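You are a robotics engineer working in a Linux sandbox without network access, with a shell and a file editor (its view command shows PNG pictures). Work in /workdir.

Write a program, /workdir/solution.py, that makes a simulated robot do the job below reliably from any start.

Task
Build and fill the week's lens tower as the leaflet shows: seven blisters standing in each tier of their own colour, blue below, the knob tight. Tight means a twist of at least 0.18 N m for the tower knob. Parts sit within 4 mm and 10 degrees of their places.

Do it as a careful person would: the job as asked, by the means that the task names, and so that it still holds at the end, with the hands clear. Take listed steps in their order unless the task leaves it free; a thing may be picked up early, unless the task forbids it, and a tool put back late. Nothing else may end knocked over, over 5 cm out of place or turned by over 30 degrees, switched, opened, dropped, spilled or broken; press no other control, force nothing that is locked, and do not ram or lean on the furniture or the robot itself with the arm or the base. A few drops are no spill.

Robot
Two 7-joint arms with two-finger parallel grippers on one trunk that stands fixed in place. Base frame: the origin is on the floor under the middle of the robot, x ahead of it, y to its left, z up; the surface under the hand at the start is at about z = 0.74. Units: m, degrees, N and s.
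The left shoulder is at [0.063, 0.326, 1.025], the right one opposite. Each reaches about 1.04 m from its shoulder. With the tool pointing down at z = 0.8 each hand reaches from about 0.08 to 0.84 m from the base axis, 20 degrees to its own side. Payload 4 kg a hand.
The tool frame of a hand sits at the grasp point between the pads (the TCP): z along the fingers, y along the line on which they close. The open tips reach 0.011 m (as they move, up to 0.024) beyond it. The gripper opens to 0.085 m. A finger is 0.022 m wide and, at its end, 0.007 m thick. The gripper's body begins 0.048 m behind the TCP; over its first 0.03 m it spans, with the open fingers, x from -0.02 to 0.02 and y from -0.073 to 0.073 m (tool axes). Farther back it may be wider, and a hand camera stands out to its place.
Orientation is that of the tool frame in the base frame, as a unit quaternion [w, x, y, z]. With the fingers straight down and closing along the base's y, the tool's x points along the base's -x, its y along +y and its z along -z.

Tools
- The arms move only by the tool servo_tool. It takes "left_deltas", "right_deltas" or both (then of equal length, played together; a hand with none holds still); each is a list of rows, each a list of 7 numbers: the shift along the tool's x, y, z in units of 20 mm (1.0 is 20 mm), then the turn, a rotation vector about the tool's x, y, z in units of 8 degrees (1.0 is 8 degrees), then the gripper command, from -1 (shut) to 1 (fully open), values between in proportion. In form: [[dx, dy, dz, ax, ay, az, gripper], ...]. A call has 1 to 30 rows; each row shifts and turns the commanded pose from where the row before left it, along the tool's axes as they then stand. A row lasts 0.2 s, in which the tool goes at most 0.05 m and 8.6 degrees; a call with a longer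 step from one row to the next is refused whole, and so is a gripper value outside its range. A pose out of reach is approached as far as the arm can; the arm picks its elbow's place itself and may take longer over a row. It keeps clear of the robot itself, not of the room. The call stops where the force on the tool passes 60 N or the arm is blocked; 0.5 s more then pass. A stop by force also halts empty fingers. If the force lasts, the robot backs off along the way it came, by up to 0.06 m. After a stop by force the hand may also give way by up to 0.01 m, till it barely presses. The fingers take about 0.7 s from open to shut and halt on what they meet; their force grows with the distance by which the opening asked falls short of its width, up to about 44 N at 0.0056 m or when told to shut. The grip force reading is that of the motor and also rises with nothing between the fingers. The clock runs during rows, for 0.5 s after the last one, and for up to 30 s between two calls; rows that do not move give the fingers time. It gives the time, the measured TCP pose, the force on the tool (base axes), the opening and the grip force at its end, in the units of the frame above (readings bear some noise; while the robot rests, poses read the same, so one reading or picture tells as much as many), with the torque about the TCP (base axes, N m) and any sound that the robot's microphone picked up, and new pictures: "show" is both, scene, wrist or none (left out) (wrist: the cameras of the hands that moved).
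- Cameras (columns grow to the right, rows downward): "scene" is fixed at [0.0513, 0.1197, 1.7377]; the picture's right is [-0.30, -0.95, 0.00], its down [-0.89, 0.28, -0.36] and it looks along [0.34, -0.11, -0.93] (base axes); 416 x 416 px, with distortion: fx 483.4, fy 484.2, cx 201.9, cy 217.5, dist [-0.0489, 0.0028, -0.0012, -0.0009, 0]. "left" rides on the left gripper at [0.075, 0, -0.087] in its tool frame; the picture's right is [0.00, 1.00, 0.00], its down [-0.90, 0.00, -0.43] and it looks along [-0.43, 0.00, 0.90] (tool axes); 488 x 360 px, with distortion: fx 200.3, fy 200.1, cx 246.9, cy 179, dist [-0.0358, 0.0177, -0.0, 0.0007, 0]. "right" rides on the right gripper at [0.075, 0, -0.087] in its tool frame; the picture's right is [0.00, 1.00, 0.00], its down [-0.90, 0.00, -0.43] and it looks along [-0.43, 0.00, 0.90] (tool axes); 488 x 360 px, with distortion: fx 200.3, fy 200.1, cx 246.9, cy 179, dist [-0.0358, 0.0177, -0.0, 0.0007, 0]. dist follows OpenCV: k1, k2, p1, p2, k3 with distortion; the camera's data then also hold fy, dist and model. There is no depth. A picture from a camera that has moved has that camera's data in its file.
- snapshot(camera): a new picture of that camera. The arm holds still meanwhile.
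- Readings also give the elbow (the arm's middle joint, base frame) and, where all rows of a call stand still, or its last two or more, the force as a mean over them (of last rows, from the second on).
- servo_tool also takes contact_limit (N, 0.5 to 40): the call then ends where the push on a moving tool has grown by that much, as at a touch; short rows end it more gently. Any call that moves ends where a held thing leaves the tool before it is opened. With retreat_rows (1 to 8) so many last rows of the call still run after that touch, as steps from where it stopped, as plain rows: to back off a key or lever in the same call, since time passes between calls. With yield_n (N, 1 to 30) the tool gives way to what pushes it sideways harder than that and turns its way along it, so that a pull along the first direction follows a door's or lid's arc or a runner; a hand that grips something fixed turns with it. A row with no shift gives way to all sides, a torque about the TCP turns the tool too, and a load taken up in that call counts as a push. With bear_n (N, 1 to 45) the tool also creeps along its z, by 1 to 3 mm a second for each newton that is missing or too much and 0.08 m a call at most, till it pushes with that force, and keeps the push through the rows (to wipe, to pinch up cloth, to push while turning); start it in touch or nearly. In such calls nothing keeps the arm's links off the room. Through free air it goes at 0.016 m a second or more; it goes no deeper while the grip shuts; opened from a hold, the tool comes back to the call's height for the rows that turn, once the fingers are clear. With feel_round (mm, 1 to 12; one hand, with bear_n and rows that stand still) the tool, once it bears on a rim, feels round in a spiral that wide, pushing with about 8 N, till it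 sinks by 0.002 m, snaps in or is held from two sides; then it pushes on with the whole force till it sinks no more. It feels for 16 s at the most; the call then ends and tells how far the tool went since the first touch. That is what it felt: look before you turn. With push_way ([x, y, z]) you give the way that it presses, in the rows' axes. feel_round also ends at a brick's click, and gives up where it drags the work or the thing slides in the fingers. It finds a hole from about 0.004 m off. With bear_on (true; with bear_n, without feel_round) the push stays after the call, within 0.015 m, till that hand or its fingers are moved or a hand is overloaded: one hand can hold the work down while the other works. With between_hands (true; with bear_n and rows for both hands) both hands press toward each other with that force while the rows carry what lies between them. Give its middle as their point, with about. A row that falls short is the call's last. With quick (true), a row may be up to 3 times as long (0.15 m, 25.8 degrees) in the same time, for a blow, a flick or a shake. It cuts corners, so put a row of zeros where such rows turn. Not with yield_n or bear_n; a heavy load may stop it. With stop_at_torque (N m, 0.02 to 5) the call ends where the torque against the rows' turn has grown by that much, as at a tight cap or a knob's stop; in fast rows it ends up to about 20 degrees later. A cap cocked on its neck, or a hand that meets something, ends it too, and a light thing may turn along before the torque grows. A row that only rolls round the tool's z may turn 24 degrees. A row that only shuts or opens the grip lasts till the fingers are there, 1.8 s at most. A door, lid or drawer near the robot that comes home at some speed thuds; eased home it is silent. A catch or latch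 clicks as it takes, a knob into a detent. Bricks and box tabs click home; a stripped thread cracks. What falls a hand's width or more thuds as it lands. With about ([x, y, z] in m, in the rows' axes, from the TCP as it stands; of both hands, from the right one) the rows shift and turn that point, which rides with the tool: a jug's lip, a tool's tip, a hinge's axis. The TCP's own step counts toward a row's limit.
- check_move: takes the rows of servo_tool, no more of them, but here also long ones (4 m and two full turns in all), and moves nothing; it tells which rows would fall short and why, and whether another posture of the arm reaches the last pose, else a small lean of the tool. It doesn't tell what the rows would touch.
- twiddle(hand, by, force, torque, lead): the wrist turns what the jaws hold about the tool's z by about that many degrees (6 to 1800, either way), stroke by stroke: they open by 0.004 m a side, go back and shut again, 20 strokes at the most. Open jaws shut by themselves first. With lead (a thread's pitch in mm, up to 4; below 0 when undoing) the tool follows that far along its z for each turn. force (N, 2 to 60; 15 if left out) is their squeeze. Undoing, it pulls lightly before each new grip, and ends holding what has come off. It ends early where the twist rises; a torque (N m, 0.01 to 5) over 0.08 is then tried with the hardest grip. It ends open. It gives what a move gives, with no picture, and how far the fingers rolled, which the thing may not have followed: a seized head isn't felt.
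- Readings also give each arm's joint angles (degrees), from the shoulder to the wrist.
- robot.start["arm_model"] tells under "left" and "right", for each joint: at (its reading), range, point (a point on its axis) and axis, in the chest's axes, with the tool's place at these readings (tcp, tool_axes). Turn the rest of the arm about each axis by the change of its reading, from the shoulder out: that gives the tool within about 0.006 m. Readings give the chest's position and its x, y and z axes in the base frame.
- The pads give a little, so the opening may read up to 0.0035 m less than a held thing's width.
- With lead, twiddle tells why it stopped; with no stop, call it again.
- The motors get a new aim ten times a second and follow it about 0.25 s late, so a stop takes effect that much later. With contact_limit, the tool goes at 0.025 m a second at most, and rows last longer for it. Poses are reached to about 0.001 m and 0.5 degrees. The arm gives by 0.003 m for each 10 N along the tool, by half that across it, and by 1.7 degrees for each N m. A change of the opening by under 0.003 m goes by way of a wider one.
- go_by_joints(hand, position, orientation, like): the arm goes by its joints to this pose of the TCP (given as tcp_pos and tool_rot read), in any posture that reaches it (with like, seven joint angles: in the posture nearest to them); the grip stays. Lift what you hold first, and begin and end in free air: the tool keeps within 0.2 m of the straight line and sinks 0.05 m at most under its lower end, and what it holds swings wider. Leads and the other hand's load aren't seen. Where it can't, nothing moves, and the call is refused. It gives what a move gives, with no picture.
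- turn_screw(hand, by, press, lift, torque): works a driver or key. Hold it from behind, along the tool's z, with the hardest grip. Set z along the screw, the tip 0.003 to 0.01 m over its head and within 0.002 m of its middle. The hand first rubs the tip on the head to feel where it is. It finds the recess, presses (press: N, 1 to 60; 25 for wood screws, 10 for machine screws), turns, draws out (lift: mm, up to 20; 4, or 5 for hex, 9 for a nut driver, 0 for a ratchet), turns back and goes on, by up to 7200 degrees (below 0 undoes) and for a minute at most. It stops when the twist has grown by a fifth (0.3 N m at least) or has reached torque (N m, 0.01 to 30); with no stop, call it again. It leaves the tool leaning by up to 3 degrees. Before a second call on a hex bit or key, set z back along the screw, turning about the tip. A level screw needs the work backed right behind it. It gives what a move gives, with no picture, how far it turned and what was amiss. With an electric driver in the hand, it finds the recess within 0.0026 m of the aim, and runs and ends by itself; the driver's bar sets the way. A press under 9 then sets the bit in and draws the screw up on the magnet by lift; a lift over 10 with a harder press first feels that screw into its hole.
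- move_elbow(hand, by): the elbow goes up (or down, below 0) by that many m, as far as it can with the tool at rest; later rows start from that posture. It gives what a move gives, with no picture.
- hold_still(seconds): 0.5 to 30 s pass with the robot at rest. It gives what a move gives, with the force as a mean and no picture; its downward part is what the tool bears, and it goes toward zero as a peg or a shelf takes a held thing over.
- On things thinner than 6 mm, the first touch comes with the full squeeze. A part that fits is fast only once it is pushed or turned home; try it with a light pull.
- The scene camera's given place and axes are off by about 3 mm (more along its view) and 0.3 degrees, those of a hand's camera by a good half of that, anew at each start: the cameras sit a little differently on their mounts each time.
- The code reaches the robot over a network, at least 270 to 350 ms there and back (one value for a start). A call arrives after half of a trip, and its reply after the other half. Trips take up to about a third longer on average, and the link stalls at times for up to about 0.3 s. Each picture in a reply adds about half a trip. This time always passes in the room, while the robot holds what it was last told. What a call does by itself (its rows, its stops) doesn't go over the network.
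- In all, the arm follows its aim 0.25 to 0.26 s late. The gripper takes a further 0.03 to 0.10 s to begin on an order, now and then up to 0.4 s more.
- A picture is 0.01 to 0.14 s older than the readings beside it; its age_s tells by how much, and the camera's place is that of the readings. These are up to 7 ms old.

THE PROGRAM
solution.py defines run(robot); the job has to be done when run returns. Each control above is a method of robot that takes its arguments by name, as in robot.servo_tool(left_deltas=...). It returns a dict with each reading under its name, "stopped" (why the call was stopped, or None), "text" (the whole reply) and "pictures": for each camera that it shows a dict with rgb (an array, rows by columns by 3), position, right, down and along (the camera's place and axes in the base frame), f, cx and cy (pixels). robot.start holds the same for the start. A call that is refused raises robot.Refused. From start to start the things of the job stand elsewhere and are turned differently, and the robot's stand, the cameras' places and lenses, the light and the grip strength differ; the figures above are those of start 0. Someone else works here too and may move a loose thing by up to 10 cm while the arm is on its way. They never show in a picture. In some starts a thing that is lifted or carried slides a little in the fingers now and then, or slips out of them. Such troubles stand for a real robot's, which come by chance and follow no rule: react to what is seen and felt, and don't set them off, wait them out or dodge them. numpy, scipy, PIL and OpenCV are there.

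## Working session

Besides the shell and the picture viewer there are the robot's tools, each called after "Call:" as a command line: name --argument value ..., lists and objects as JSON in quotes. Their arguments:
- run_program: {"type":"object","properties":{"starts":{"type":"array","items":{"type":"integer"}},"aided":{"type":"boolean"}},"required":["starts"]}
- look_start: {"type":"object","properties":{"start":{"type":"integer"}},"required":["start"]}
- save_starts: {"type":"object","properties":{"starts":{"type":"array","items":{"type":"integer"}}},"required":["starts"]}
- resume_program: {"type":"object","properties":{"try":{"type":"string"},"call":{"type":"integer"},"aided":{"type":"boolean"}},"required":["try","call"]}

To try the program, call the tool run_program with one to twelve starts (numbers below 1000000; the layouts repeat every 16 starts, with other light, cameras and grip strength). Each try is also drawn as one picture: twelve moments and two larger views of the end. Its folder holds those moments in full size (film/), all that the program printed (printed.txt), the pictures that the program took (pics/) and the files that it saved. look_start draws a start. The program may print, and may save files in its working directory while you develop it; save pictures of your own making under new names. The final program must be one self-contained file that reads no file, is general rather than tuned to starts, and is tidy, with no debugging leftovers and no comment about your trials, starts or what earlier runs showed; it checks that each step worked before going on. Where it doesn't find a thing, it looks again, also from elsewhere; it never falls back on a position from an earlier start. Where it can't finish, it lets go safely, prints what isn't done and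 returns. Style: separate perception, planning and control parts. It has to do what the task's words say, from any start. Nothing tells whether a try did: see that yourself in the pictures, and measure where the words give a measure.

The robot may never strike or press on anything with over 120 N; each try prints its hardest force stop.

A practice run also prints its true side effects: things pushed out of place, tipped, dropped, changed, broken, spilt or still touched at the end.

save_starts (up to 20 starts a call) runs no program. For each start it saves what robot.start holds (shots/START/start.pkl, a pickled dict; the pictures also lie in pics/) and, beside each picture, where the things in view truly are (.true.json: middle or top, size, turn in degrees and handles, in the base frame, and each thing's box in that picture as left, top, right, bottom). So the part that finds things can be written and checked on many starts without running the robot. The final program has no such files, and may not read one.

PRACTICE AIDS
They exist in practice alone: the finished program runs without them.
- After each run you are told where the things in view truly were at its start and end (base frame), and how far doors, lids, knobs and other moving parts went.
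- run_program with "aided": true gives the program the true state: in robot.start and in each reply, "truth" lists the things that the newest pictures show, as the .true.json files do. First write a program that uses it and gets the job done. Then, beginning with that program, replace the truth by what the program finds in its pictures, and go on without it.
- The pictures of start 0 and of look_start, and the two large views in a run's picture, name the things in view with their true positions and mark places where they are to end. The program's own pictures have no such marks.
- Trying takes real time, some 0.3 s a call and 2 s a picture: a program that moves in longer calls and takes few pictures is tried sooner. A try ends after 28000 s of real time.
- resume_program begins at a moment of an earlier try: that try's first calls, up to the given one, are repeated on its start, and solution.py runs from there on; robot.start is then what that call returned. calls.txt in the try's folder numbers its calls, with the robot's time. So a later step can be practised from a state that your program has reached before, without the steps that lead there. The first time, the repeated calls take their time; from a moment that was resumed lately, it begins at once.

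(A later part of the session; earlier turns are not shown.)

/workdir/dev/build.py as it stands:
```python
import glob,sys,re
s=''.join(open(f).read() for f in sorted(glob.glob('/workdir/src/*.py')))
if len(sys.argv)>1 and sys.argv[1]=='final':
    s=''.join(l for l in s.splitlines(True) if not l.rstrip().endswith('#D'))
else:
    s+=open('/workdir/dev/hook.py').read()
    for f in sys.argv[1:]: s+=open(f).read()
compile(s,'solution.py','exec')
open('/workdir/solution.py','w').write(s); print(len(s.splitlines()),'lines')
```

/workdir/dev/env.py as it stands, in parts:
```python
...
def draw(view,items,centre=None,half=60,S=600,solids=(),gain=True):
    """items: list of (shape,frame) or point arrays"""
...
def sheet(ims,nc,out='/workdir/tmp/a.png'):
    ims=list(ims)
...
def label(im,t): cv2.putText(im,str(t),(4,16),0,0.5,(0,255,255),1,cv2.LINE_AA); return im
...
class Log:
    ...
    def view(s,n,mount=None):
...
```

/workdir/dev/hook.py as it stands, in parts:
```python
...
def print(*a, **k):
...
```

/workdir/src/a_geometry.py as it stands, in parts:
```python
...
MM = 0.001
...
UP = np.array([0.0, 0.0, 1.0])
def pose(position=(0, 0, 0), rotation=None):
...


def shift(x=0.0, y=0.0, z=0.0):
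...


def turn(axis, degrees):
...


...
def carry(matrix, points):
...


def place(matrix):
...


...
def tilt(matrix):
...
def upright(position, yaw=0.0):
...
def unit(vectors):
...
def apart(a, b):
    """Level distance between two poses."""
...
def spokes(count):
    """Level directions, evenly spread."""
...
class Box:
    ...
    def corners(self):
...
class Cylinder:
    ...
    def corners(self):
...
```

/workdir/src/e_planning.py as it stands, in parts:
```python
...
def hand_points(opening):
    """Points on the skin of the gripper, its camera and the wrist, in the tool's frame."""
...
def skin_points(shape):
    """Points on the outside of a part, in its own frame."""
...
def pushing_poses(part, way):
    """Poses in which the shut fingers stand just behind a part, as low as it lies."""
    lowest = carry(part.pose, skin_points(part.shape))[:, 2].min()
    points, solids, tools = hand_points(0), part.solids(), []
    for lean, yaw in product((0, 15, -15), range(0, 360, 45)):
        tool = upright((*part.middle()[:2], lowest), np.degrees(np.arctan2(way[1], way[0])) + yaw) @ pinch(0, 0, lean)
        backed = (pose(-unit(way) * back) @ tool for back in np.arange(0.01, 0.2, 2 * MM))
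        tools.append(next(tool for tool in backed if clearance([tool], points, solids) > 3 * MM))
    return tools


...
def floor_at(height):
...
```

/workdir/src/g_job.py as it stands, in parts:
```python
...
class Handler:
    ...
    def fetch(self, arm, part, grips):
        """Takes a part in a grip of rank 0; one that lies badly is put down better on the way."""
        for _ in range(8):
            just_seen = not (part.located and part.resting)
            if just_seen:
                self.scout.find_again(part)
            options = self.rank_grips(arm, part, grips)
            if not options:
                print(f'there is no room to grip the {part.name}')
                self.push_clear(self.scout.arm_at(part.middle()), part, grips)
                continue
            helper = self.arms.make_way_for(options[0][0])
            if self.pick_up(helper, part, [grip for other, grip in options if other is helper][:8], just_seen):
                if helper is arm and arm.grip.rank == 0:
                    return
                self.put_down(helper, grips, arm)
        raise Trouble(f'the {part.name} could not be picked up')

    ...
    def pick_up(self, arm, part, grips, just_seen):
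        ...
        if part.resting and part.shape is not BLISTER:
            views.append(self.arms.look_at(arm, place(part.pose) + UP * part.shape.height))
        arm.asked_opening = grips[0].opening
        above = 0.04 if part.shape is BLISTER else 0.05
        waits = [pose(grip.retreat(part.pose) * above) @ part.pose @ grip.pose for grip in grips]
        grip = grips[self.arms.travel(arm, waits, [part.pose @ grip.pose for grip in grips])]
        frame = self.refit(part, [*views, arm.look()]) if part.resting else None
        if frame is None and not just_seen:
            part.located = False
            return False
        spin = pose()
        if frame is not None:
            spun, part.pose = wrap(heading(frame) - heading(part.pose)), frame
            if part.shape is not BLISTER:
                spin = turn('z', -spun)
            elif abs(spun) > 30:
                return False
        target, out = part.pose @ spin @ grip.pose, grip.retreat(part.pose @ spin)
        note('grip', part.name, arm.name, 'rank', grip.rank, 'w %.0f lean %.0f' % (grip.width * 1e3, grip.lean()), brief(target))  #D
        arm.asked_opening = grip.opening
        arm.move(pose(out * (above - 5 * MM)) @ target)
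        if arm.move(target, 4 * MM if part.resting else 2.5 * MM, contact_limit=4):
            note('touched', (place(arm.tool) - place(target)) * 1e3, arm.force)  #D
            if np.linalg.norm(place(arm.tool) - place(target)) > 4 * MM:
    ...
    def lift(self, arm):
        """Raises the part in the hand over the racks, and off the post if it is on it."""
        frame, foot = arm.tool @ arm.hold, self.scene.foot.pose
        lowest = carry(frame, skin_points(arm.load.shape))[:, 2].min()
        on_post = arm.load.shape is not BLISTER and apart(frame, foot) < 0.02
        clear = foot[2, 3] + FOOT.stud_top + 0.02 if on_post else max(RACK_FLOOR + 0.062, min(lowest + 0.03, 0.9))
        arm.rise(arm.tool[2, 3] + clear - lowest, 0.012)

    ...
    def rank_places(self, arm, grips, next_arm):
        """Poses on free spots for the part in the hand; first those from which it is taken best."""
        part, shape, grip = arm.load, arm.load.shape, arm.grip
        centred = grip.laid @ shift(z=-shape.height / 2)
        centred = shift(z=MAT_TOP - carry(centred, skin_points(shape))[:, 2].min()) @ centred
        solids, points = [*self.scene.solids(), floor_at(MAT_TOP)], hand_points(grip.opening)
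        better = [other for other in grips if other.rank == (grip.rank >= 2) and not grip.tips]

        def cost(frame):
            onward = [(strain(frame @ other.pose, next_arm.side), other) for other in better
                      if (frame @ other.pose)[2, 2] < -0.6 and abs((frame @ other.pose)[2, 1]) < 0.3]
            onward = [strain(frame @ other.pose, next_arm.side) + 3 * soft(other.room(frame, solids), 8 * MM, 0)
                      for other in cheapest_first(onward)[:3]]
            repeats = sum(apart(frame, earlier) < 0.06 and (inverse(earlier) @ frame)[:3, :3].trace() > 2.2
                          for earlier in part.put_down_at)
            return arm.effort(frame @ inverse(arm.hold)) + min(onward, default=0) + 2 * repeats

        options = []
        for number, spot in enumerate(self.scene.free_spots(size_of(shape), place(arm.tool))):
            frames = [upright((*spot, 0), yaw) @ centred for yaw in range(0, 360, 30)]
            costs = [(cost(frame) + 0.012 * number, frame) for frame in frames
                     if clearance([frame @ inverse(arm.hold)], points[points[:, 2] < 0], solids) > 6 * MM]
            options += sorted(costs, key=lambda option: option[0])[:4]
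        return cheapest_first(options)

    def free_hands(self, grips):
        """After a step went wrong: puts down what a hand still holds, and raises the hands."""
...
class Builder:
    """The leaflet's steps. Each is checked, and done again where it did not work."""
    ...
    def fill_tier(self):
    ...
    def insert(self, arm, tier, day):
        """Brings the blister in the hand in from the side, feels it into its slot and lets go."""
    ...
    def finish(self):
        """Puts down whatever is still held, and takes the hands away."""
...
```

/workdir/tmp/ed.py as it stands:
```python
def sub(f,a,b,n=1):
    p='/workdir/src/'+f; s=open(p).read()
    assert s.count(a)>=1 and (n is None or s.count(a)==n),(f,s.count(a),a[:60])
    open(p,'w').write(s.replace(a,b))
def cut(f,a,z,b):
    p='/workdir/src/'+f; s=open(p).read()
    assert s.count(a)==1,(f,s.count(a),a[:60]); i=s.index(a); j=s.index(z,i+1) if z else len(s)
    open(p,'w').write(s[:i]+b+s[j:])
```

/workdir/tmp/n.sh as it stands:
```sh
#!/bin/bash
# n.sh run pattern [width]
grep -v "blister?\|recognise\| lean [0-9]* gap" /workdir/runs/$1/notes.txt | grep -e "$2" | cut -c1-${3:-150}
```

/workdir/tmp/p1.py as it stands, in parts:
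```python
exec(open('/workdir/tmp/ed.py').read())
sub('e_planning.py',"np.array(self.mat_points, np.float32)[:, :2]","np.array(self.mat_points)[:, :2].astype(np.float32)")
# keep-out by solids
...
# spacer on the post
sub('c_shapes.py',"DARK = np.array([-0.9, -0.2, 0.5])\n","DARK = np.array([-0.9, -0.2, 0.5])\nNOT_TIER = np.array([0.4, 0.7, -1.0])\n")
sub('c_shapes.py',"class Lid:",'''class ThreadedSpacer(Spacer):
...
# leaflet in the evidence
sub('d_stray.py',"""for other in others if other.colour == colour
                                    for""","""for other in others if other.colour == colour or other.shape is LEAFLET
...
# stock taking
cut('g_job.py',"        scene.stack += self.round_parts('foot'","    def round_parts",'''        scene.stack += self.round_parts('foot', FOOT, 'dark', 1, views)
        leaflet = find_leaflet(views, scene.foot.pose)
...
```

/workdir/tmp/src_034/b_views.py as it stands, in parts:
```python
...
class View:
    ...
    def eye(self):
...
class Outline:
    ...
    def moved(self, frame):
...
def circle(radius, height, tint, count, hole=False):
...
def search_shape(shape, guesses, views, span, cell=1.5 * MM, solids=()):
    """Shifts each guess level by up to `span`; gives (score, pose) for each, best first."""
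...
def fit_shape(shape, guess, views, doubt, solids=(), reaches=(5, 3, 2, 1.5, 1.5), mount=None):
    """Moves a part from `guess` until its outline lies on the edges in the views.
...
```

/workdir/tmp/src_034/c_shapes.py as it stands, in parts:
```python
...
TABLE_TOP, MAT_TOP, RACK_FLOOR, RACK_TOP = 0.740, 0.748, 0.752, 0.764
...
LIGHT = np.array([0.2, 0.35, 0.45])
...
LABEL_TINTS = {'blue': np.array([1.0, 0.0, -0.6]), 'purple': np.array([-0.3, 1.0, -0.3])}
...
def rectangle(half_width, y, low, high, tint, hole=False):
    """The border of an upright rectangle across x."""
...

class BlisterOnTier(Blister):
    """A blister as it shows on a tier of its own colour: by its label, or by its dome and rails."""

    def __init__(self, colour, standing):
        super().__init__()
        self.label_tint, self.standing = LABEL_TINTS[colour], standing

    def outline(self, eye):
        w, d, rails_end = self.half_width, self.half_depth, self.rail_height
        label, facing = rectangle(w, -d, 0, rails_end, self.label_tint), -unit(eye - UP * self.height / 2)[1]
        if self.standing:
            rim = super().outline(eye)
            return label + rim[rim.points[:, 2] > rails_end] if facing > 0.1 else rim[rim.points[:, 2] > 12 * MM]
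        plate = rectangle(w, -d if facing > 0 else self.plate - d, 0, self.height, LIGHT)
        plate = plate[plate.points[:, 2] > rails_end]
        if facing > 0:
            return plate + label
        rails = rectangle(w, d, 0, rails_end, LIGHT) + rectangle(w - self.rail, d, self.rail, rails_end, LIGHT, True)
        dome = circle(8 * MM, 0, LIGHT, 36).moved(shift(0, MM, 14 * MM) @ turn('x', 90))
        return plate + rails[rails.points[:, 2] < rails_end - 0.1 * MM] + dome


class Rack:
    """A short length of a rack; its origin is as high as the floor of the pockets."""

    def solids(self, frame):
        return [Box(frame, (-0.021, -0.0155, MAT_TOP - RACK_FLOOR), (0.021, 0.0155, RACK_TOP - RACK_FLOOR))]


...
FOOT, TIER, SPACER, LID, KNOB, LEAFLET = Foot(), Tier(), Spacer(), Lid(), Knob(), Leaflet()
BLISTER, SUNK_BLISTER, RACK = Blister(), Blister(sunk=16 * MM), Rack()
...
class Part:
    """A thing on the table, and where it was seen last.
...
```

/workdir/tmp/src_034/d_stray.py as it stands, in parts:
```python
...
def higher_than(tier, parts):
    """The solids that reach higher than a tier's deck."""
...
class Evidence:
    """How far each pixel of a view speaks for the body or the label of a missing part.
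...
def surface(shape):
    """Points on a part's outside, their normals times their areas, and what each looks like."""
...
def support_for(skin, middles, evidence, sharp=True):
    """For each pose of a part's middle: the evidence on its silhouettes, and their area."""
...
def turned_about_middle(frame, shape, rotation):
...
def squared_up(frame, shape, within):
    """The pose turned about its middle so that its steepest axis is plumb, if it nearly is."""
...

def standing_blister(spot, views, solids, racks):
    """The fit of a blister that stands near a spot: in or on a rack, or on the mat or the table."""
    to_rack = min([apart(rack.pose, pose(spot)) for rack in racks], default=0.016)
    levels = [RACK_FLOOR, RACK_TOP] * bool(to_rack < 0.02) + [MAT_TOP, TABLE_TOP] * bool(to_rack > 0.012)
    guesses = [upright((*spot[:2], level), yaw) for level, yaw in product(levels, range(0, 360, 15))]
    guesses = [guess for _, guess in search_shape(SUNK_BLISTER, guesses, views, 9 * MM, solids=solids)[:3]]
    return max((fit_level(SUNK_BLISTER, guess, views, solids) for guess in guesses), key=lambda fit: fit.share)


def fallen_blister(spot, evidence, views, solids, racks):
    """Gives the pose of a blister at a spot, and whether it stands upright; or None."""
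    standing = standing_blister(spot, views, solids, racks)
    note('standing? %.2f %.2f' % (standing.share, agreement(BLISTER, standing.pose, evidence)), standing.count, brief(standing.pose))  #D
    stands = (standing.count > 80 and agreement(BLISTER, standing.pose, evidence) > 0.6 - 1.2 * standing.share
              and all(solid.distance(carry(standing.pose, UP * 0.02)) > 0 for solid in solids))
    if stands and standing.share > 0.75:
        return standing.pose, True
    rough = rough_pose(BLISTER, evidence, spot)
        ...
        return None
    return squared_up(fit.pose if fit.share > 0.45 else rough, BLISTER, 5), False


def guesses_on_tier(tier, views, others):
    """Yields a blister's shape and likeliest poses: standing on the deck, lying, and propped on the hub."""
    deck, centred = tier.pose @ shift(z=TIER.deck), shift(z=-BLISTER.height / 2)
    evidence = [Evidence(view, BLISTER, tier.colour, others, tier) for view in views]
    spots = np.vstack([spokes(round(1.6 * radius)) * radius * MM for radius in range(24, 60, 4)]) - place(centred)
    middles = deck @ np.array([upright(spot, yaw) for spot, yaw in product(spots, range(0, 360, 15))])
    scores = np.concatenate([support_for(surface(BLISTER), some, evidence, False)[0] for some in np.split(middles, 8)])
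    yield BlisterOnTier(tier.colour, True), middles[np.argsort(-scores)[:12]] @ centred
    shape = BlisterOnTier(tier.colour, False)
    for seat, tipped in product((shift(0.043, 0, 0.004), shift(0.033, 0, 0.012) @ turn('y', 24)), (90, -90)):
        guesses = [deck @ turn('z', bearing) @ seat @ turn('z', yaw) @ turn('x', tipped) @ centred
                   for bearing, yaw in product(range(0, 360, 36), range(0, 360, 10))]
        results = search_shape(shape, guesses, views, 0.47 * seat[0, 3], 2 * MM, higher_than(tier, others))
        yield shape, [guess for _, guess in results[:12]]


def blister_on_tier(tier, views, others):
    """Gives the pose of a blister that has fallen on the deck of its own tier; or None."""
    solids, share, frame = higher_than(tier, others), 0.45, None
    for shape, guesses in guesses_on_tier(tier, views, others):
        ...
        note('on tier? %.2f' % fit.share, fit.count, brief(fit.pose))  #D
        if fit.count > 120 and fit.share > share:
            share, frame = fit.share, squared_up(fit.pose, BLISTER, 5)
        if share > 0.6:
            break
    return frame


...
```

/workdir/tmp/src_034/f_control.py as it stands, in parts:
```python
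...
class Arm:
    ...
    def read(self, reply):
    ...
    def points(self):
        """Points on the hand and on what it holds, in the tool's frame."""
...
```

```bash
cd /workdir; sed -n 110,273p src/b_views.py; tmp/n.sh 032_start145 'on tier\|TRUE lies\|find again\|DROP' | head -24;  tmp/n.sh 032_start150 'p9[0-8] .*\(on tier\|TRUE lies\|find again\)\|DROP' | tail -18
```

```text
        pixels, eye = self.project(points), self.eye
        size = np.array(self.rgb.shape[1::-1])
        seen = ((pixels > margin) & (pixels < size - 1 - margin)).all(-1)
        for solid in [*self.own_hand, *solids]:
            seen &= ~solid.hides(eye, points)
        return seen


class Outline:
    """Samples of a part's edges, in the part's frame.

    Each has a point, the edge's direction, a direction across it that leaves the face,
    and weights for red, green and blue whose sum is greater on the face than beyond it.
    """

    def __init__(self, points, along, outward, tint):
        self.points = np.asarray(points, float).reshape(-1, 3)
        self.along, self.outward, self.tint = (
            np.broadcast_to(np.asarray(a, float), self.points.shape) for a in (along, outward, tint))

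    def fields(self):
        return self.points, self.along, self.outward, self.tint

    def __add__(self, other):
        return Outline(*(np.vstack(pair) for pair in zip(self.fields(), other.fields())))

    def __getitem__(self, chosen):
        return Outline(*(field[chosen] for field in self.fields()))

    def moved(self, frame):
        axes = frame[:3, :3].T
        return Outline(carry(frame, self.points), self.along @ axes, self.outward @ axes, self.tint)


def line(start, end, outward, tint, count):
    share = ((np.arange(count) + 0.5) / count)[:, None]
    start, end = np.array(start, float), np.array(end, float)
    return Outline(start + share * (end - start), unit(end - start), outward, tint)


def circle(radius, height, tint, count, hole=False):
    radial = spokes(count)
    return Outline(radial * radius + UP * height, np.cross(UP, radial), -radial if hole else radial, tint)


def joined(outlines):
    return sum(outlines[1:], outlines[0])


def in_sight(shape, frame, view, solids):
    outline = shape.outline(carry(inverse(frame), view.eye))
    return outline[view.sees(carry(frame, outline.points), [*solids, *shape.masks(frame)])]


def in_picture(view, outline, frame):
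    """The samples' pixels, with the directions along the edges and out across them."""
    placed = outline.moved(frame)
    pixels, ahead, outside = view.project(
        placed.points + 0.2 * MM * np.array([0 * placed.along, placed.along, placed.outward]))
    along = unit(ahead - pixels)
    normal = along[:, ::-1] * (1, -1)
    return pixels, along, normal * np.where((normal * (outside - pixels)).sum(1) < 0, -1, 1)[:, None]


def search_shape(shape, guesses, views, span, cell=1.5 * MM, solids=()):
    """Shifts each guess level by up to `span`; gives (score, pose) for each, best first."""
    steps = np.arange(-int(span / cell), int(span / cell) + 1) * cell
    offsets = np.array([(x, y, 0) for x in steps for y in steps if np.hypot(x, y) <= span + cell / 2])
    results = []
    for guess in guesses:
        total, count = np.zeros(len(offsets)), 0
        for view in views:
            outline = in_sight(shape, guess, view, solids)
            if len(outline.points) < 4:
                continue
            _, _, normal = in_picture(view, outline, guess)
            pixels = view.project(carry(guess, outline.points)[:, None] + offsets)
            response = -sum(np.einsum('nsc,nc->ns', view.at(pixels, slope), outline.tint * normal[:, [axis]])
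                            for axis, slope in enumerate(view.slopes))
            total += (response / (np.abs(response) + FAINT_EDGE)).sum(0)
            count += len(normal)
        results.append((total.max() / (count + 10), pose(offsets[total.argmax()]) @ guess))
    return sorted(results, key=lambda result: -result[0])


def match_edges(view, outline, frame, reach):
    """Looks across each sample, `reach` pixels either way, for the step in the picture.

    Returns the pixels found, the normals and the steps' strengths (0 where there is none).
    """
    pixels, along, normal = in_picture(view, outline, frame)
    offsets = np.arange(-2 * np.ceil(reach) - 5, 2 * np.ceil(reach) + 6) / 2
    strip = pixels[:, None] + offsets[None, :, None] * normal[:, None]
    colours = sum(view.at(strip + side * along[:, None]) for side in (-0.7, 0, 0.7)) / 3
    profile = np.einsum('nsc,nc->ns', colours, outline.tint)
    slope = -2 * ndimage.gaussian_filter1d(profile, 1.2, axis=1, order=1, mode='nearest')
    peak = np.zeros_like(slope)
    inner = slope[:, 1:-1]
    peak[:, 1:-1] = np.where((inner >= slope[:, :-2]) & (inner > slope[:, 2:]), inner, 0)
    liking = np.exp(-0.5 * (offsets / reach) ** 2) * (np.abs(offsets) <= reach + 0.5)
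    best = np.clip(np.argmax(peak * liking, 1), 1, len(offsets) - 2)
    rows = np.arange(len(best))
    before, top, after = (slope[rows, best + i] for i in (-1, 0, 1))
    fine = np.clip((before - after) / np.minimum(2 * (before - 2 * top + after), -1e-6), -0.5, 0.5)
    strength = np.maximum(peak[rows, best], 0) * (liking[best] > 0)
    return pixels + (offsets[best] + fine / 2)[:, None] * normal, normal, strength


class Fit:
    """A part's pose, with the share of its edges in sight that lie where the pose puts them."""

    def __init__(self, frame, shares, counts):
        self.pose, self.shares = frame, shares
        self.count = int(sum(counts))
        self.share = float(np.dot(shares, counts) / max(self.count, 1))


def fit_shape(shape, guess, views, doubt, solids=(), reaches=(5, 3, 2, 1.5, 1.5), mount=None):
    """Moves a part from `guess` until its outline lies on the edges in the views.

    `doubt` says how far each of its six freedoms may be off (m, then degrees). With `mount`,
    the seat of the camera is fitted as well.
    """
    scale = np.r_[doubt[:3], np.radians(doubt[3:])]
    if mount is not None:
        scale = np.r_[scale, Mount.DOUBT]
    state = np.zeros(len(scale))
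    if mount is not None:
        state[6:] = mount.error / Mount.DOUBT

    def misses(values, matches):
        values = values * scale
        frame = guess @ nudge(values[:6])
        parts = []
        for view, points, found, normal, _ in matches:
            camera = view.camera if mount is None else view.stated @ nudge(values[6:])
            parts.append(((view.project(carry(frame, points), camera) - found) * normal).sum(1))
        return np.concatenate(parts)

    for reach in reaches:
        frame, matches = guess @ nudge((state * scale)[:6]), []
        for view in views:
            outline = in_sight(shape, frame, view, solids)
            if len(outline.points) >= 4:
                found, normal, strength = match_edges(view, outline, frame, reach)
                clear = np.clip(strength / FAINT_EDGE - 0.35, 0, 1)
                matches.append((view, outline.points, found, normal, clear))
        if not matches:
            return Fit(guess, [0.0], [0])
        clear = np.concatenate([match[4] for match in matches])
        for _ in range(3):
            miss = misses(state, matches)
            slopes = np.stack([(misses(state + 1e-3 * axis, matches) - miss) / 1e-3
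                               for axis in np.eye(len(state))], 1)
            weight = clear / (1 + (miss / (0.3 * reach)) ** 2) ** 2 / 0.5 ** 2
            stiffness = slopes.T @ (slopes * weight[:, None]) + np.eye(len(state))
            state = state - np.linalg.solve(stiffness, slopes.T @ (weight * miss) + state)
        if mount is not None:
            mount.error = (state * scale)[6:]
    good = (np.abs(misses(state, matches)) < 0.8) & (clear > 0.3)
    counts = [len(match[1]) for match in matches]
    shares = [part.mean() for part in np.split(good, np.cumsum(counts)[:-1])]
    return Fit(guess @ nudge((state * scale)[:6]), shares, counts)

[156 264 p36 w5]    TRUE lies [377. -65. 775.] yaw -180.0 tilt 0 err [-0.3  0.7 -0. ]
[156 264 p36 w5] find again purple blister [375.8 -65.1 763. ] 3 ('(376.7 -64.3 752.0 y178.8 t0.0)', True)
[281 478 p52 w10] DROP over deck 5 (484.7 90.4 871.6 y98.4 t5.2)
[300 508 p57 w11] on tier? 0.40 266 (488.7 74.4 844.0 y130.7 t0.6)
[300 508 p57 w11] on tier? 0.20 302 (417.6 28.2 847.2 y159.0 t87.8)
[300 508 p57 w11] on tier? 0.27 168 (438.9 74.3 847.6 y-8.7 t91.7)
[300 508 p57 w11] on tier? 0.25 463 (414.2 16.3 848.0 y111.7 t68.8)
[300 508 p57 w11] on tier? 0.27 285 (406.5 30.7 847.2 y-75.6 t66.3)
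[300 508 p57 w11] find again purple blister [486.8  90.6 858.4] 3 None
[309 548 p60 w12] on tier? 0.34 219 (488.3 74.4 843.9 y133.1 t1.3)
[309 548 p60 w12] on tier? 0.30 546 (502.0 82.6 846.6 y-1.3 t92.2)
[309 548 p60 w12] on tier? 0.16 253 (389.8 26.6 847.0 y89.7 t92.9)
[309 548 p60 w12] on tier? 0.22 546 (502.5 106.3 846.5 y-46.2 t66.9)
[309 548 p60 w12] on tier? 0.24 199 (427.9 56.6 847.5 y-106.7 t66.5)
[309 548 p60 w12] find again purple blister [486.8  90.6 858.4] 3 None
[318 585 p63 w13] on tier? 0.12 144 (448.0 59.0 843.6 y97.8 t2.6)
[318 585 p63 w13] on tier? 0.27 334 (456.4 -5.8 847.6 y-142.4 t87.3)
[318 585 p63 w13] on tier? 0.22 275 (387.7 68.6 846.9 y167.6 t90.1)
[318 585 p63 w13] on tier? 0.24 393 (425.8 19.4 845.2 y132.7 t62.4)
[318 585 p63 w13] on tier? 0.18 297 (407.6 36.6 847.8 y-75.8 t67.3)
[318 585 p63 w13] find again purple blister [470.9  50.5 858.4] 3 None
[328 628 p66 w14] on tier? 0.78 9 (506.6 24.1 844.2 y66.3 t0.6)
[328 628 p66 w14] on tier? 0.45 31 (481.8 -6.8 848.3 y-108.1 t89.7)
[328 628 p66 w14] on tier? 0.56 16 (501.4 3.4 848.2 y-70.8 t91.0)
[541 962 p92 w19] on tier? 0.26 360 (429.1 29.5 794.7 y93.9 t90.0)
[541 962 p92 w20] on tier? 0.30 285 (445.2 -8.9 789.2 y-5.6 t69.2)
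[541 962 p92 w20]    TRUE lies [517.  82. 798.] yaw -158.0 tilt 90 err None
[541 962 p92 w20] find again blue blister [518.2  55.8 798.2] 3 None
[550 1001 p95 w20] on tier? 0.44 214 (517.5 72.0 783.7 y-90.0 t2.9)
[550 1001 p95 w20] on tier? 0.33 273 (481.2 41.8 788.5 y176.2 t93.3)
[550 1001 p95 w20] on tier? 0.26 226 (504.8 80.7 787.7 y-115.7 t91.3)
[550 1001 p95 w20] on tier? 0.31 323 (468.0 65.9 803.2 y-0.5 t112.2)
[550 1001 p95 w20] on tier? 0.17 272 (453.5 117.4 787.4 y-154.4 t68.1)
[550 1001 p95 w20]    TRUE lies [517.  82. 798.] yaw -158.0 tilt 90 err None
[550 1001 p95 w20] find again blue blister [518.2  55.8 798.2] 3 None
[559 1037 p98 w21] on tier? 0.16 209 (503.4 82.5 782.0 y-60.6 t2.6)
[559 1037 p98 w21] on tier? 0.34 265 (480.2 40.0 788.8 y-111.3 t94.2)
[559 1037 p98 w21] on tier? 0.21 171 (447.2 4.3 788.3 y-44.8 t87.8)
[559 1037 p98 w21] on tier? 0.29 333 (457.2 59.4 804.7 y53.2 t113.3)
[559 1037 p98 w21] on tier? 0.18 217 (467.6 63.6 806.0 y-173.5 t116.2)
[559 1037 p98 w21]    TRUE lies [517.  82. 798.] yaw -158.0 tilt 90 err None
[559 1037 p98 w21] find again blue blister [471.   49.5 798.2] 3 None
```

```bash
cd /workdir; cat > tmp/w3.py <<'E'
import os; os.environ['OMP_NUM_THREADS']=os.environ['OPENBLAS_NUM_THREADS']='1'
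import sys,time; sys.path.insert(0,'/workdir/dev')
import env; from env import *
from multiprocessing import Pool
class OnEdge(BlisterOnTier):
    def outline(self, eye):
        w, d, rails_end = self.half_width, self.half_depth, self.rail_height
        side = np.sign(eye[0]); facing = -unit(eye - UP * self.height / 2)[1]
        top = (rectangle(d, 0, 0, rails_end, LIGHT) + rectangle(self.plate / 2, 0, rails_end, self.height, LIGHT).moved(shift(self.plate / 2 - d))).moved(shift(side * w) @ turn('z', 90))
        top = top[np.abs(top.points[:, 2] - rails_end) > 0.1 * MM]
        return top + rectangle(w, -d, 0, rails_end, self.label_tint) if facing > 0.15 else top
def load(run,n):
    L=Log(run); vs=[L.view(k) for k in range(n-2,n+1)]; P=vs[0].parts
    foot=[p for p in P if p.name=='foot'][0]
    tier=max([p for p in P if p.shape is TIER and apart(p.pose,foot.pose)<0.01],key=lambda p:p.pose[2,3])
    return vs,P,tier
def one(a):
    vs,P,tier=load(*a); t0=time.time(); sh=OnEdge(tier.colour,False); solids=higher_than(tier,P)
    deck, centred = tier.pose @ shift(z=TIER.deck), shift(z=-BLISTER.height / 2); out=[]
    for tipped in (90,-90):
        seat=shift(0.043,0,BLISTER.half_width)
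        guesses = [deck @ turn('z', bearing) @ seat @ turn('z', yaw) @ turn('y', tipped) @ centred for bearing, yaw in product(range(0, 360, 36), range(0, 360, 10))]
        res=search_shape(sh, guesses, vs, 0.02, 2 * MM, solids)
        guesses = [turned_about_middle(g, sh, turn('z', yaw)) for (_,g), yaw in product(res[:12], (-5, 0, 5))]
        sc,guess = search_shape(sh, guesses, vs, 4 * MM, MM, solids)[0]
        fit = fit_shape(sh, guess, vs, (2 * MM, 2 * MM, 2 * MM, 4, 4, 4), solids, (3, 2, 1.5))
        out.append(fit); print(a,tipped,'%.2f %.2f'%(sc,fit.share),fit.count,carry(fit.pose,UP*.023)*1e3,'%.0fs'%(time.time()-t0))
    fit=max(out,key=lambda f:f.share)
    return [label(draw(v,[(sh,fit.pose)],carry(fit.pose,UP*.023),45,300,solids),'%s %.2f'%(a[1],fit.share)) for v in vs]
if __name__=='__main__':
    with Pool(2) as p: R=p.map(one,[('032_start145',57),('032_start145',60),('032_start145',63),('032_start150',92),('032_start150',95),('032_start150',98)])
    sheet(sum(R,[]),6)
E
time python tmp/w3.py
```

```text
real	0m22.284s
user	0m43.542s
sys	0m0.159s
```

View /workdir/tmp/a.png

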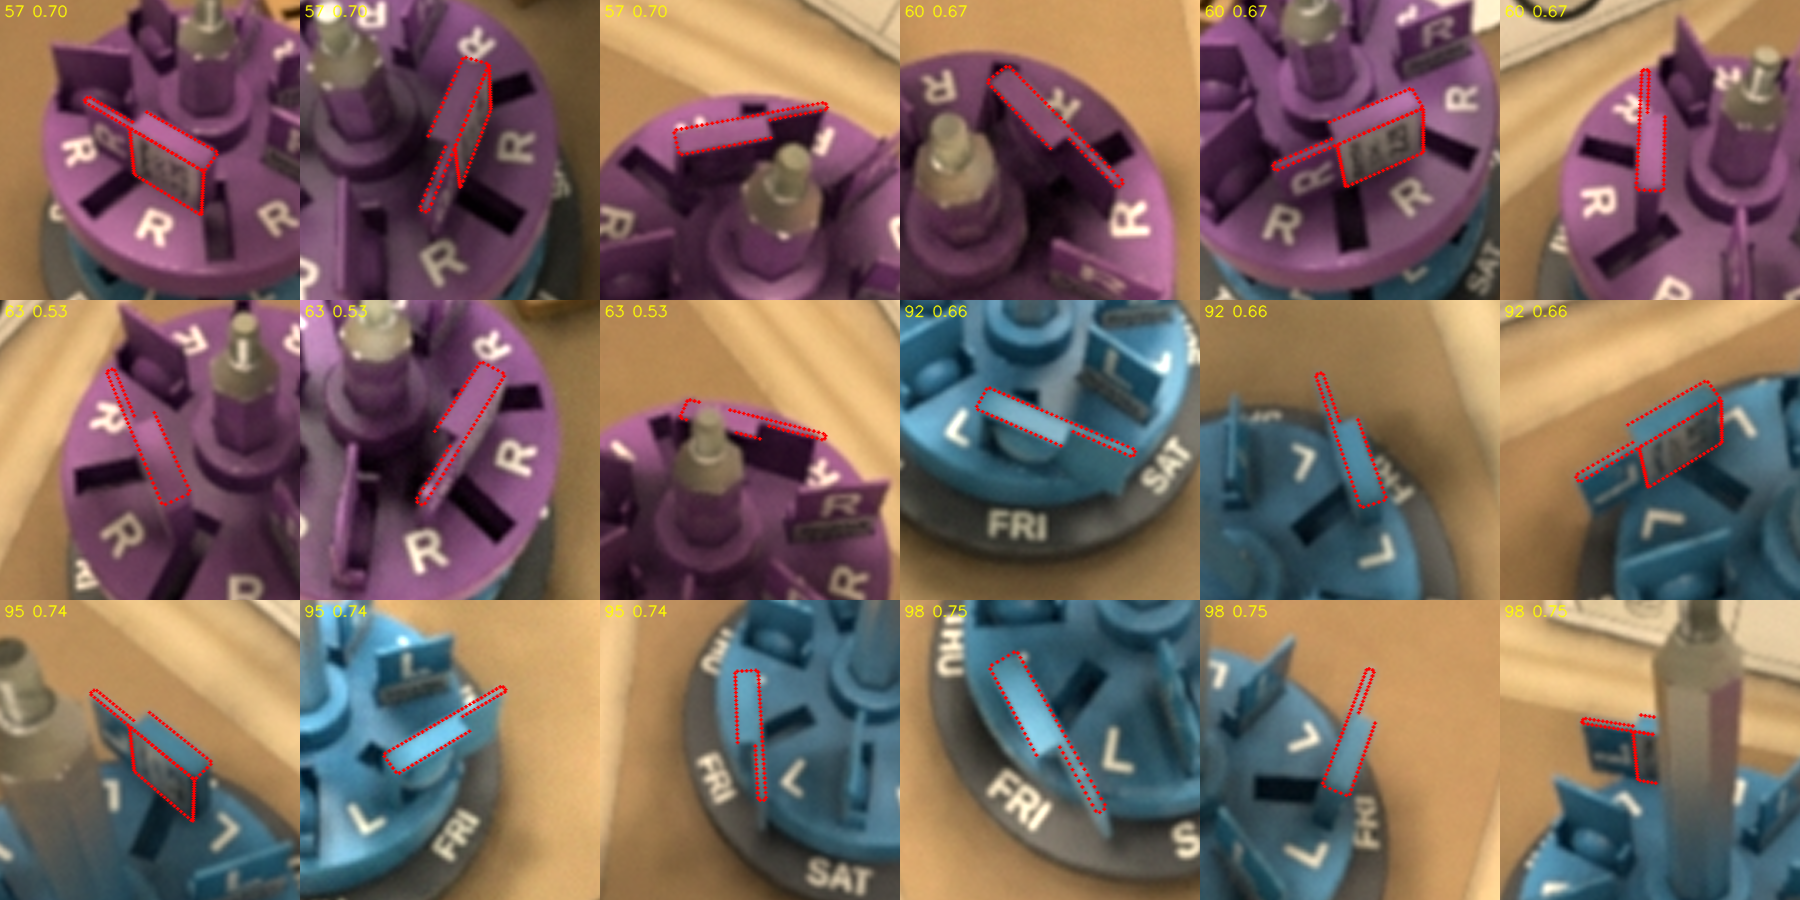

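```bash
cd /workdir; python - <<'E'
import sys; sys.path.insert(0,'/workdir/tmp')
from ed import *
cut('c_shapes.py','class BlisterOnTier(','class Rack:','''class BlisterOnTier(Blister):
    """A blister as it shows on a tier of its own colour: by its label, and by its upper faces."""

    def __init__(self, colour, stance):
        super().__init__()
        self.label_tint, self.stance = LABEL_TINTS[colour], stance

    def outline(self, eye):
        w, d, rails_end = self.half_width, self.half_depth, self.rail_height
        label, facing = rectangle(w, -d, 0, rails_end, self.label_tint), -unit(eye - UP * self.height / 2)[1]
        if self.stance == 'upright':
            rim = super().outline(eye)
            return label + rim[rim.points[:, 2] > rails_end] if facing > 0.1 else rim[rim.points[:, 2] > 12 * MM]
        if self.stance == 'on edge':
            plate = rectangle(self.plate / 2, 0, rails_end, self.height, LIGHT).moved(shift(self.plate / 2 - d))
            edge = (rectangle(d, 0, 0, rails_end, LIGHT) + plate).moved(shift(np.sign(eye[0]) * w) @ turn('z', 90))
            edge = edge[np.abs(edge.points[:, 2] - rails_end) > 0.1 * MM]
            return edge + label if facing > 0.15 else edge
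        plate = rectangle(w, -d if facing > 0 else self.plate - d, 0, self.height, LIGHT)
        plate = plate[plate.points[:, 2] > rails_end]
        if facing > 0:
            return plate + label
        rails = rectangle(w, d, 0, rails_end, LIGHT) + rectangle(w - self.rail, d, self.rail, rails_end, LIGHT, True)
        dome = circle(8 * MM, 0, LIGHT, 36).moved(shift(0, MM, 14 * MM) @ turn('x', 90))
        return plate + rails[rails.points[:, 2] < rails_end - 0.1 * MM] + dome


''')
cut('d_stray.py','def guesses_on_tier(','def blister_on_tier','''def guesses_on_tier(tier, views, others):
    """Yields a blister's shape and likeliest poses on the deck: upright, flat, on edge, and propped on the hub."""
    deck, centred = tier.pose @ shift(z=TIER.deck), shift(z=-BLISTER.height / 2)
    evidence = [Evidence(view, BLISTER, tier.colour, others, tier) for view in views]
    spots = np.vstack([spokes(round(1.6 * radius)) * radius * MM for radius in range(24, 60, 4)]) - place(centred)
    middles = deck @ np.array([upright(spot, yaw) for spot, yaw in product(spots, range(0, 360, 15))])
    scores = np.concatenate([support_for(surface(BLISTER), some, evidence, False)[0] for some in np.split(middles, 8)])
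    yield BlisterOnTier(tier.colour, 'upright'), middles[np.argsort(-scores)[:12]] @ centred
    seats = (('flat', 'x', shift(0.043, 0, BLISTER.half_depth)), ('on edge', 'y', shift(0.043, 0, BLISTER.half_width)),
             ('flat', 'x', shift(0.033, 0, 0.012) @ turn('y', 24)))
    for (stance, axis, seat), tipped in product(seats, (90, -90)):
        shape = BlisterOnTier(tier.colour, stance)
        guesses = [deck @ turn('z', bearing) @ seat @ turn('z', yaw) @ turn(axis, tipped) @ centred
                   for bearing, yaw in product(range(0, 360, 36), range(0, 360, 10))]
        results = search_shape(shape, guesses, views, 0.47 * seat[0, 3], 2 * MM, higher_than(tier, others))
        yield shape, [guess for _, guess in results[:12]]


''')
sub('d_stray.py','''    return squared_up(fit.pose if fit.share > 0.45 else rough, BLISTER, 5), False
''','''    return grounded(squared_up(fit.pose if fit.share > 0.45 else rough, BLISTER, 5), BLISTER), False
''')
sub('d_stray.py','''def standing_blister(''','''def lowest_point(frame, shape):
    return min(solid.corners()[:, 2].min() for solid in shape.solids(frame))


def grounded(frame, shape):
    """The pose shifted so that the part rests on the mat or the table, if it lies square and nearly does."""
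    gap = min((lowest_point(frame, shape) - level for level in (MAT_TOP, TABLE_TOP)), key=abs)
    return shift(z=-gap) @ frame if abs(gap) < 3 * MM and np.abs(frame[2, :2]).max() > 0.999 else frame


def standing_blister(''')
sub('e_planning.py','''    lowest = carry(part.pose, skin_points(part.shape))[:, 2].min()
    points, solids, tools = hand_points(0), part.solids(), []
''','''    lowest, points, solids, tools = lowest_point(part.pose, part.shape), hand_points(0), part.solids(), []
''')
sub('e_planning.py','''    lowest = carry(part.pose, skin_points(part.shape))[:, 2].min()
    return floor_at(MAT_TOP if lowest > MAT_TOP - 3 * MM else TABLE_TOP)''','''    return floor_at(MAT_TOP if lowest_point(part.pose, part.shape) > MAT_TOP - 3 * MM else TABLE_TOP)''')
sub('g_job.py',"lowest = carry(frame, skin_points(arm.load.shape))[:, 2].min()","lowest = lowest_point(frame, arm.load.shape)")
sub('g_job.py',"MAT_TOP - carry(centred, skin_points(shape))[:, 2].min())","MAT_TOP - lowest_point(centred, shape))")
sub('g_job.py','''            if not options:
                print(f'there is no room''','''            if not options or (len(part.missed_grips) % 4 == 3 and not part.resting):
                print(f'there is no room''')
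sub('g_job.py','''        part.located = False
        self.lift(arm)
        return True
''','''        part.located = False
        try:
            self.lift(arm)
        except Slipped:
            part.missed_grips += [target] * (not part.resting)
            raise
        return True
''')
E
grep -n "def corners" -A6 src/a_geometry.py
cat > tmp/w4.py <<'E'
import sys; sys.path.insert(0,'/workdir/tmp')
from w3 import *
import re
def cases():
    out=[]
    for d in sorted(glob.glob('/workdir/runs/032_*')):
        T=open(d+'/notes.txt').read().splitlines(); ps=sorted({int(re.search(r' p(\d+) ',l).group(1)) for l in T if 'on tier?' in l})
        for p in ps: out.append((os.path.basename(d),p,[l.split(']',1)[1][13:48] for l in T if ' p%d '%p in l and 'TRUE lies' in l]))
    return out
def two(a):
    vs,P,tier=load(*a[:2]); N=[]; env.note=lambda *x:N.append('%s/%d'%(x[0][9:],x[1])); t0=time.time()
    f=blister_on_tier(tier,vs,P)
    return '%s %d %s -> %s %s %.0fs'%(a[0][9:],a[1],' '.join(N),None if f is None else np.round(carry(f,UP*.023)*1e3),a[2],time.time()-t0)
if __name__=='__main__':
    with Pool(2) as p: R=p.map(two,cases(),1)
    print('\n'.join(R))
E
time python tmp/w4.py
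```

```text
111:    def corners(self):
112-        return carry(inverse(self.back), list(product(*zip(self.low, self.high))))
113-
114-    def skin(self, spacing):
115-        """Points that tile the surface, with their normals times their areas."""
116-        size, points, normals = self.high - self.low, [], []
117-        counts = np.maximum(np.round(size / spacing), 1).astype(int)
--
143:    def corners(self):
144-        return carry(inverse(self.back), np.vstack([spokes(24) * self.radius + UP * z for z in (self.low, self.high)]))
145-
146-    def skin(self, spacing):
147-        """Points that tile the surface, with their normals times their areas."""
148-        rings, levels = (max(1, round(size / spacing)) for size in (self.radius, self.high - self.low))
149-        points, normals = [], []
143 62 0.54/215 0.38/239 0.22/190 0.39/134 0.36/161 0.31/293 0.19/235 -> [496. 137. 806.] [' [496. 136. 807.] yaw 48.0 tilt 0 e'] 25s
145 57 0.40/266 0.20/302 0.27/168 0.60/345 0.70/345 -> [495.  68. 858.] [] 18s
145 60 0.34/219 0.30/546 0.16/253 0.52/273 0.67/273 -> [494.  68. 858.] [] 17s
145 63 0.12/144 0.27/334 0.22/275 0.21/256 0.53/258 0.24/393 0.18/297 -> [496.  66. 858.] [] 25s
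145 66 0.78/9 0.45/31 0.56/16 0.42/125 0.42/40 0.73/78 0.45/40 -> None [] 20s
145 134 0.12/154 0.23/280 0.16/262 0.52/244 0.73/255 -> [496.  64. 859.] [] 19s
145 137 0.25/144 0.21/307 0.21/247 0.64/255 -> [479.  69. 859.] [] 16s
145 140 0.20/175 0.17/288 0.18/287 0.68/231 -> [479.  70. 858.] [] 15s
145 198 0.11/165 0.27/193 0.14/263 0.52/243 0.72/255 -> [496.  64. 858.] [] 19s
145 201 0.20/145 0.30/225 0.20/246 0.62/255 -> [478.  69. 859.] [] 14s
145 204 0.15/183 0.20/372 0.21/278 0.43/225 0.64/238 -> [496.  64. 859.] [] 18s
145 207 0.17/116 0.25/293 0.29/92 0.52/322 0.68/302 -> [496.  64. 859.] [] 16s
146 62 0.10/146 0.69/536 -> [560.  31. 849.] [] 6s
147 158 0.25/227 0.29/263 0.72/263 -> [424.  22. 789.] [' [425.  24. 788.] yaw 130.0 tilt 90'] 10s
148 59 0.29/243 0.39/199 0.32/339 0.49/201 0.36/273 0.28/546 0.32/314 -> [476.  84. 799.] [' [467.  84. 800.] yaw 132.0 tilt 55'] 25s
148 62 0.26/153 0.36/200 0.42/268 0.39/239 0.35/256 0.26/537 0.52/269 -> [467.  80. 797.] [' [467.  84. 800.] yaw 132.0 tilt 55'] 26s
150 41 0.26/111 0.71/412 -> [476.  96. 788.] [' [476.  97. 788.] yaw 119.0 tilt 90'] 7s
150 72 0.14/171 0.71/441 -> [518.  59. 789.] [' [518.  60. 788.] yaw 39.0 tilt 90 '] 7s
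150 92 0.27/218 0.35/212 0.20/308 0.50/273 0.66/273 -> [517.  81. 798.] [' [517.  82. 798.] yaw -158.0 tilt 9'] 19s
150 95 0.44/214 0.33/273 0.26/226 0.51/273 0.74/273 -> [517.  81. 798.] [' [517.  82. 798.] yaw -158.0 tilt 9'] 18s
150 98 0.16/209 0.34/265 0.21/171 0.56/189 0.75/198 -> [518.  81. 798.] [' [517.  82. 798.] yaw -158.0 tilt 9'] 18s
150 101 0.39/93 0.34/122 0.38/91 0.56/345 0.73/345 -> [517.  81. 798.] [' [517.  82. 798.] yaw -158.0 tilt 9'] 17s
150 159 0.32/204 0.35/211 0.16/289 0.45/273 0.67/273 -> [517.  81. 798.] [' [517.  82. 798.] yaw -158.0 tilt 9'] 17s
150 162 0.45/213 0.33/284 0.33/144 0.56/273 0.68/273 -> [517.  82. 799.] [' [517.  82. 798.] yaw -158.0 tilt 9'] 19s
150 165 0.12/210 0.33/295 0.19/293 0.58/191 0.72/200 -> [518.  81. 799.] [' [517.  82. 798.] yaw -158.0 tilt 9'] 18s
real	3m43.528s
user	7m4.651s
sys	0m3.768s
```

```bash
cd /workdir; python - <<'E'
import sys; sys.path.insert(0,'/workdir/tmp')
from ed import *
sub('d_stray.py','''        if fit.count > 120 and fit.share > share:
            share, frame = fit.share, squared_up(fit.pose, BLISTER, 5)
''','''        # On edge, the outline is so plain that more of it fits by chance.
        merit = fit.share - 0.1 * (shape.stance == 'on edge')
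        if fit.count > 120 and merit > best:
            best, frame = merit, squared_up(fit.pose, BLISTER, 5)
''')
sub('d_stray.py','solids, share, frame = higher_than(tier, others), 0.45, None','solids, best, frame = higher_than(tier, others), 0.45, None')
sub('d_stray.py','''        if share > 0.6:
            break
    return frame''','''        if best > 0.6:
            break
    return frame''')
E
cat dev/drop.py; cat dev/odd.py | head -50
```

```text
# development: lets parts fall at random rows of their first carry
_P = {'blister': 0.3, 'other': 0.3}
_D = {'done': set(), 'left': None, 'part': None, 'rng': None}
def _tamper(name, k):
    j = _S['job']
    if name != 'servo_tool' or j is None: return k
    a = next((a for a in j.arms.both if a.load and a.name + '_deltas' in k), None)
    if a is None: _D['left'] = None; return k
    if _D['rng'] is None: _D['rng'] = np.random.default_rng(int(abs(a.robot.start['left_tcp_pos'][0]) * 1e4 + a.robot.start['left_joint angles'][0] * 10) % 99991 + _SEED)
    if id(a.load) not in _D['done']:
        _D['done'].add(id(a.load)); _D.setdefault('keep', []).append(a.load)
        _D['left'] = int(_D['rng'].integers(5, 21)) if _D['rng'].random() < _P['blister' if a.load.shape is BLISTER else 'other'] else None
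    rows = [list(r) for r in k[a.name + '_deltas']]
    if _D['left'] is None or 'contact_limit' in k or rows[0][6] > -1: return k
    if _D['left'] >= len(rows): _D['left'] -= len(rows); return k
    n, _D['left'] = _D['left'], None
    rows = (rows + [[0.0] * 6 + [-1.0]] * 6)[:min(n + 6, 30)]
    for r in rows[n:n + 3]: r[6] = 2 * (a.grip.width + 0.008) / WIDE_OPEN - 1
    rows[-1][:6] = [0.0] * 6
    note('DROP', a.load.name, 'row', n)
    return {a.name + '_deltas': rows}
_S['tamper'] = _tamper; _SEED = 1; _CAP[:] = [1800, 4500]

# development: the first grip on a lying blister is one of the seldom used ones
_rank = Handler.rank_grips
def _odd_rank(self, arm, part, grips):
    options = _rank(self, arm, part, grips)
    if part.shape is BLISTER and tilt(part.pose) > 60 and not hasattr(part, 'odd'):
        part.odd = True
        rare = [o for o in options if o[1].rank > 2.1 and o[0].effort(part.pose @ o[1].pose) < 1.5][:24]
        if rare:
            pick = rare[int(_D['rng'].integers(len(rare)))]
            note('ODD', pick[1].rank, pick[1].width)
            return [pick] + options
    return options
Handler.rank_grips = _odd_rank
```

```bash
cd /workdir; cat > dev/mkres.py <<'E'
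# mkres.py run pic x y z count mode : writes dev/res.py, which carries on from just before that picture
import sys; sys.path.insert(0,'/workdir/dev')
from env import *
run,pic,x,y,z,count,mode=sys.argv[1:]; L=Log(run); pic=int(pic)
mounts={c:st['mount'].tolist() for n,(i,c,p,st) in sorted(L.P.items()) if n<=pic and st}
first=next(st for n,(i,c,p,st) in sorted(L.P.items()) if st and any(a=='knob' for a,_,_ in st['parts']))
lit=lambda st:[(a,b,np.round(f,6).tolist()) for a,b,f in st['parts']]
open('/workdir/dev/res.py','w').write('''
class _Enough(BaseException): pass
def _run(robot):
    SH={'Foot':FOOT,'Tier':TIER,'Spacer':SPACER,'Lid':LID,'Knob':KNOB,'Blister':BLISTER,'Leaflet':LEAFLET,'Rack':RACK}
    mk=lambda P:[Part(a,SH[b],{'foot':'dark','knob':'dark','lid':'white','spacer':'white','leaflet':'white','rack':'wood'}.get(a,a.split()[0]),np.array(f)) for a,b,f in P]
    b=Builder(robot); sc=b.scene; P=mk(%r); M=%r; mode=%r
    for a in b.arms.both: a.mount.error=np.array(M[a.name])
    sc.mat_points=[c for p in mk(%r) for c in p.solids()[0].corners() if p.shape is not LEAFLET and tilt(p.pose)<1 and p.pose[2,3]>MAT_TOP-MM]
    foot=next(p for p in P if p.name=='foot')
    sc.stack=[p for p in P if p.shape not in (BLISTER,RACK) and apart(p.pose,foot.pose)<0.005]
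    sc.fixtures=[p for p in P if p.shape in (RACK,LEAFLET)]
    sc.loose=[p for p in P if p not in sc.stack+sc.fixtures and p.name!='blister']
    for t in sc.stack:
        if t.shape is TIER: t.filled=list(range(sum(p.name=='blister' and abs(p.pose[2,3]-t.pose[2,3])<0.01 for p in P)))
    tier=sc.stack[-1]; lost=Part(tier.colour+' blister',BLISTER,tier.colour,shift(*%r)); lost.located=False; sc.loose.insert(0,lost)
    b.scout.calibrate=lambda *a:None; goal=len(tier.filled)+%d
    conf=b.confirm_blister
    def conf2(*a):
        r=conf(*a)
        if len(tier.filled)>=goal: raise _Enough()
        return r
    b.confirm_blister=conf2
    rank=b.handler.rank_grips; left=[int(mode)]
    def rank2(arm,part,grips):
        if left[0] and not part.resting: left[0]-=1; return []
        return rank(arm,part,grips)
    b.handler.rank_grips=rank2; _CAP[:]=[330,900]
    b.handler.free_hands([])
    try: b.fill_tier()
    except _Enough: print('enough')
    b.finish()
'''%(lit(L.P[pic][3]),mounts,mode,lit(first),(float(x)/1e3,float(y)/1e3,float(z)/1e3-0.023),int(count)))
print('call of that picture',L.P[pic][0]+1)
E
python dev/mkres.py 032_start144 38 373 -19 752 1 0; python dev/build.py dev/res.py; head -3 runs/032_start144/calls.txt; grep -c . runs/032_start144/calls.txt; grep -n snapshot runs/032_start144/calls.txt | sed -n 38p;  grep -n snapshot runs/032_start145/calls.txt | sed -n 55p;  grep -n snapshot runs/032_start147/calls.txt | sed -n 79p; grep -n snapshot runs/032_start150/calls.txt | sed -n 90p
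```

```text
call of that picture 175
2627 lines
1 0.9 s servo_tool
2 3.4 s go_by_joints
3 3.8 s check_move
820
175:175 315.2 s snapshot
294:294 499.0 s snapshot
398:398 714.7 s snapshot
535:535 951.1 s snapshot
```

Call:
resume_program --try "032_start144" --call 175 --aided true

```text
start 144: the program ran to its end; ended at 526 s after 109 calls; force stops 0; side effects: none; picture: runs/035_start144/film.png
truly, at the start (base frame, m): tower foot middle [0.471, 0.05, 0.829], turned -90.0 degrees; blue tier middle [0.494, 0.257, 0.765], turned -38.0 degrees; blue lens blister middle [0.376, 0.165, 0.775], turned 0.0 degrees; blue lens blister middle [0.376, 0.217, 0.775], turned 0.0 degrees; blue lens blister middle [0.376, 0.269, 0.775], turned 0.0 degrees; blue lens blister middle [0.376, 0.321, 0.775], turned 0.0 degrees; blue lens blister middle [0.296, 0.191, 0.775], turned 0.0 degrees; blue lens blister middle [0.296, 0.243, 0.775], turned 0.0 degrees; purple tier middle [0.496, -0.118, 0.765], turned -90.0 degrees; spacer ring middle [0.314, -0.308, 0.753], turned -132.0 degrees; purple lens blister middle [0.376, -0.065, 0.775], turned 180.0 degrees; purple lens blister middle [0.376, -0.117, 0.775], turned 180.0 degrees; purple lens blister middle [0.376, -0.169, 0.775], turned 180.0 degrees; purple lens blister middle [0.376, -0.221, 0.775], turned 180.0 degrees; purple lens blister middle [0.296, -0.091, 0.775], turned 180.0 degrees; purple lens blister middle [0.296, -0.143, 0.775], turned 180.0 degrees
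truly, at the end (base frame, m): tower foot middle [0.471, 0.05, 0.829], turned -90.0 degrees; blue tier middle [0.472, 0.05, 0.781], turned -39.0 degrees; spacer ring middle [0.247, 0.346, 0.761], turned 165.0 degrees; blue lens blister middle [0.447, 0.019, 0.791], turned -129.0 degrees; blue lens blister middle [0.376, 0.217, 0.775], turned 0.0 degrees; blue lens blister middle [0.376, 0.269, 0.775], turned 0.0 degrees; blue lens blister middle [0.508, 0.032, 0.791], turned -25.0 degrees; blue lens blister middle [0.481, 0.011, 0.791], turned -77.0 degrees; blue lens blister middle [0.464, 0.25, 0.771], turned -150.0 degrees; purple tier middle [0.496, -0.118, 0.765], turned -90.0 degrees; spacer ring middle [0.314, -0.308, 0.753], turned -132.0 degrees; purple lens blister middle [0.376, -0.065, 0.775], turned 180.0 degrees; purple lens blister middle [0.376, -0.117, 0.775], turned 180.0 degrees; purple lens blister middle [0.376, -0.169, 0.775], turned 180.0 degrees; purple lens blister middle [0.296, -0.091, 0.775], turned 180.0 degrees; dust cover middle [0.306, 0.05, 0.756], turned -90.0 degrees
the blue blister could not be picked up
enough
```

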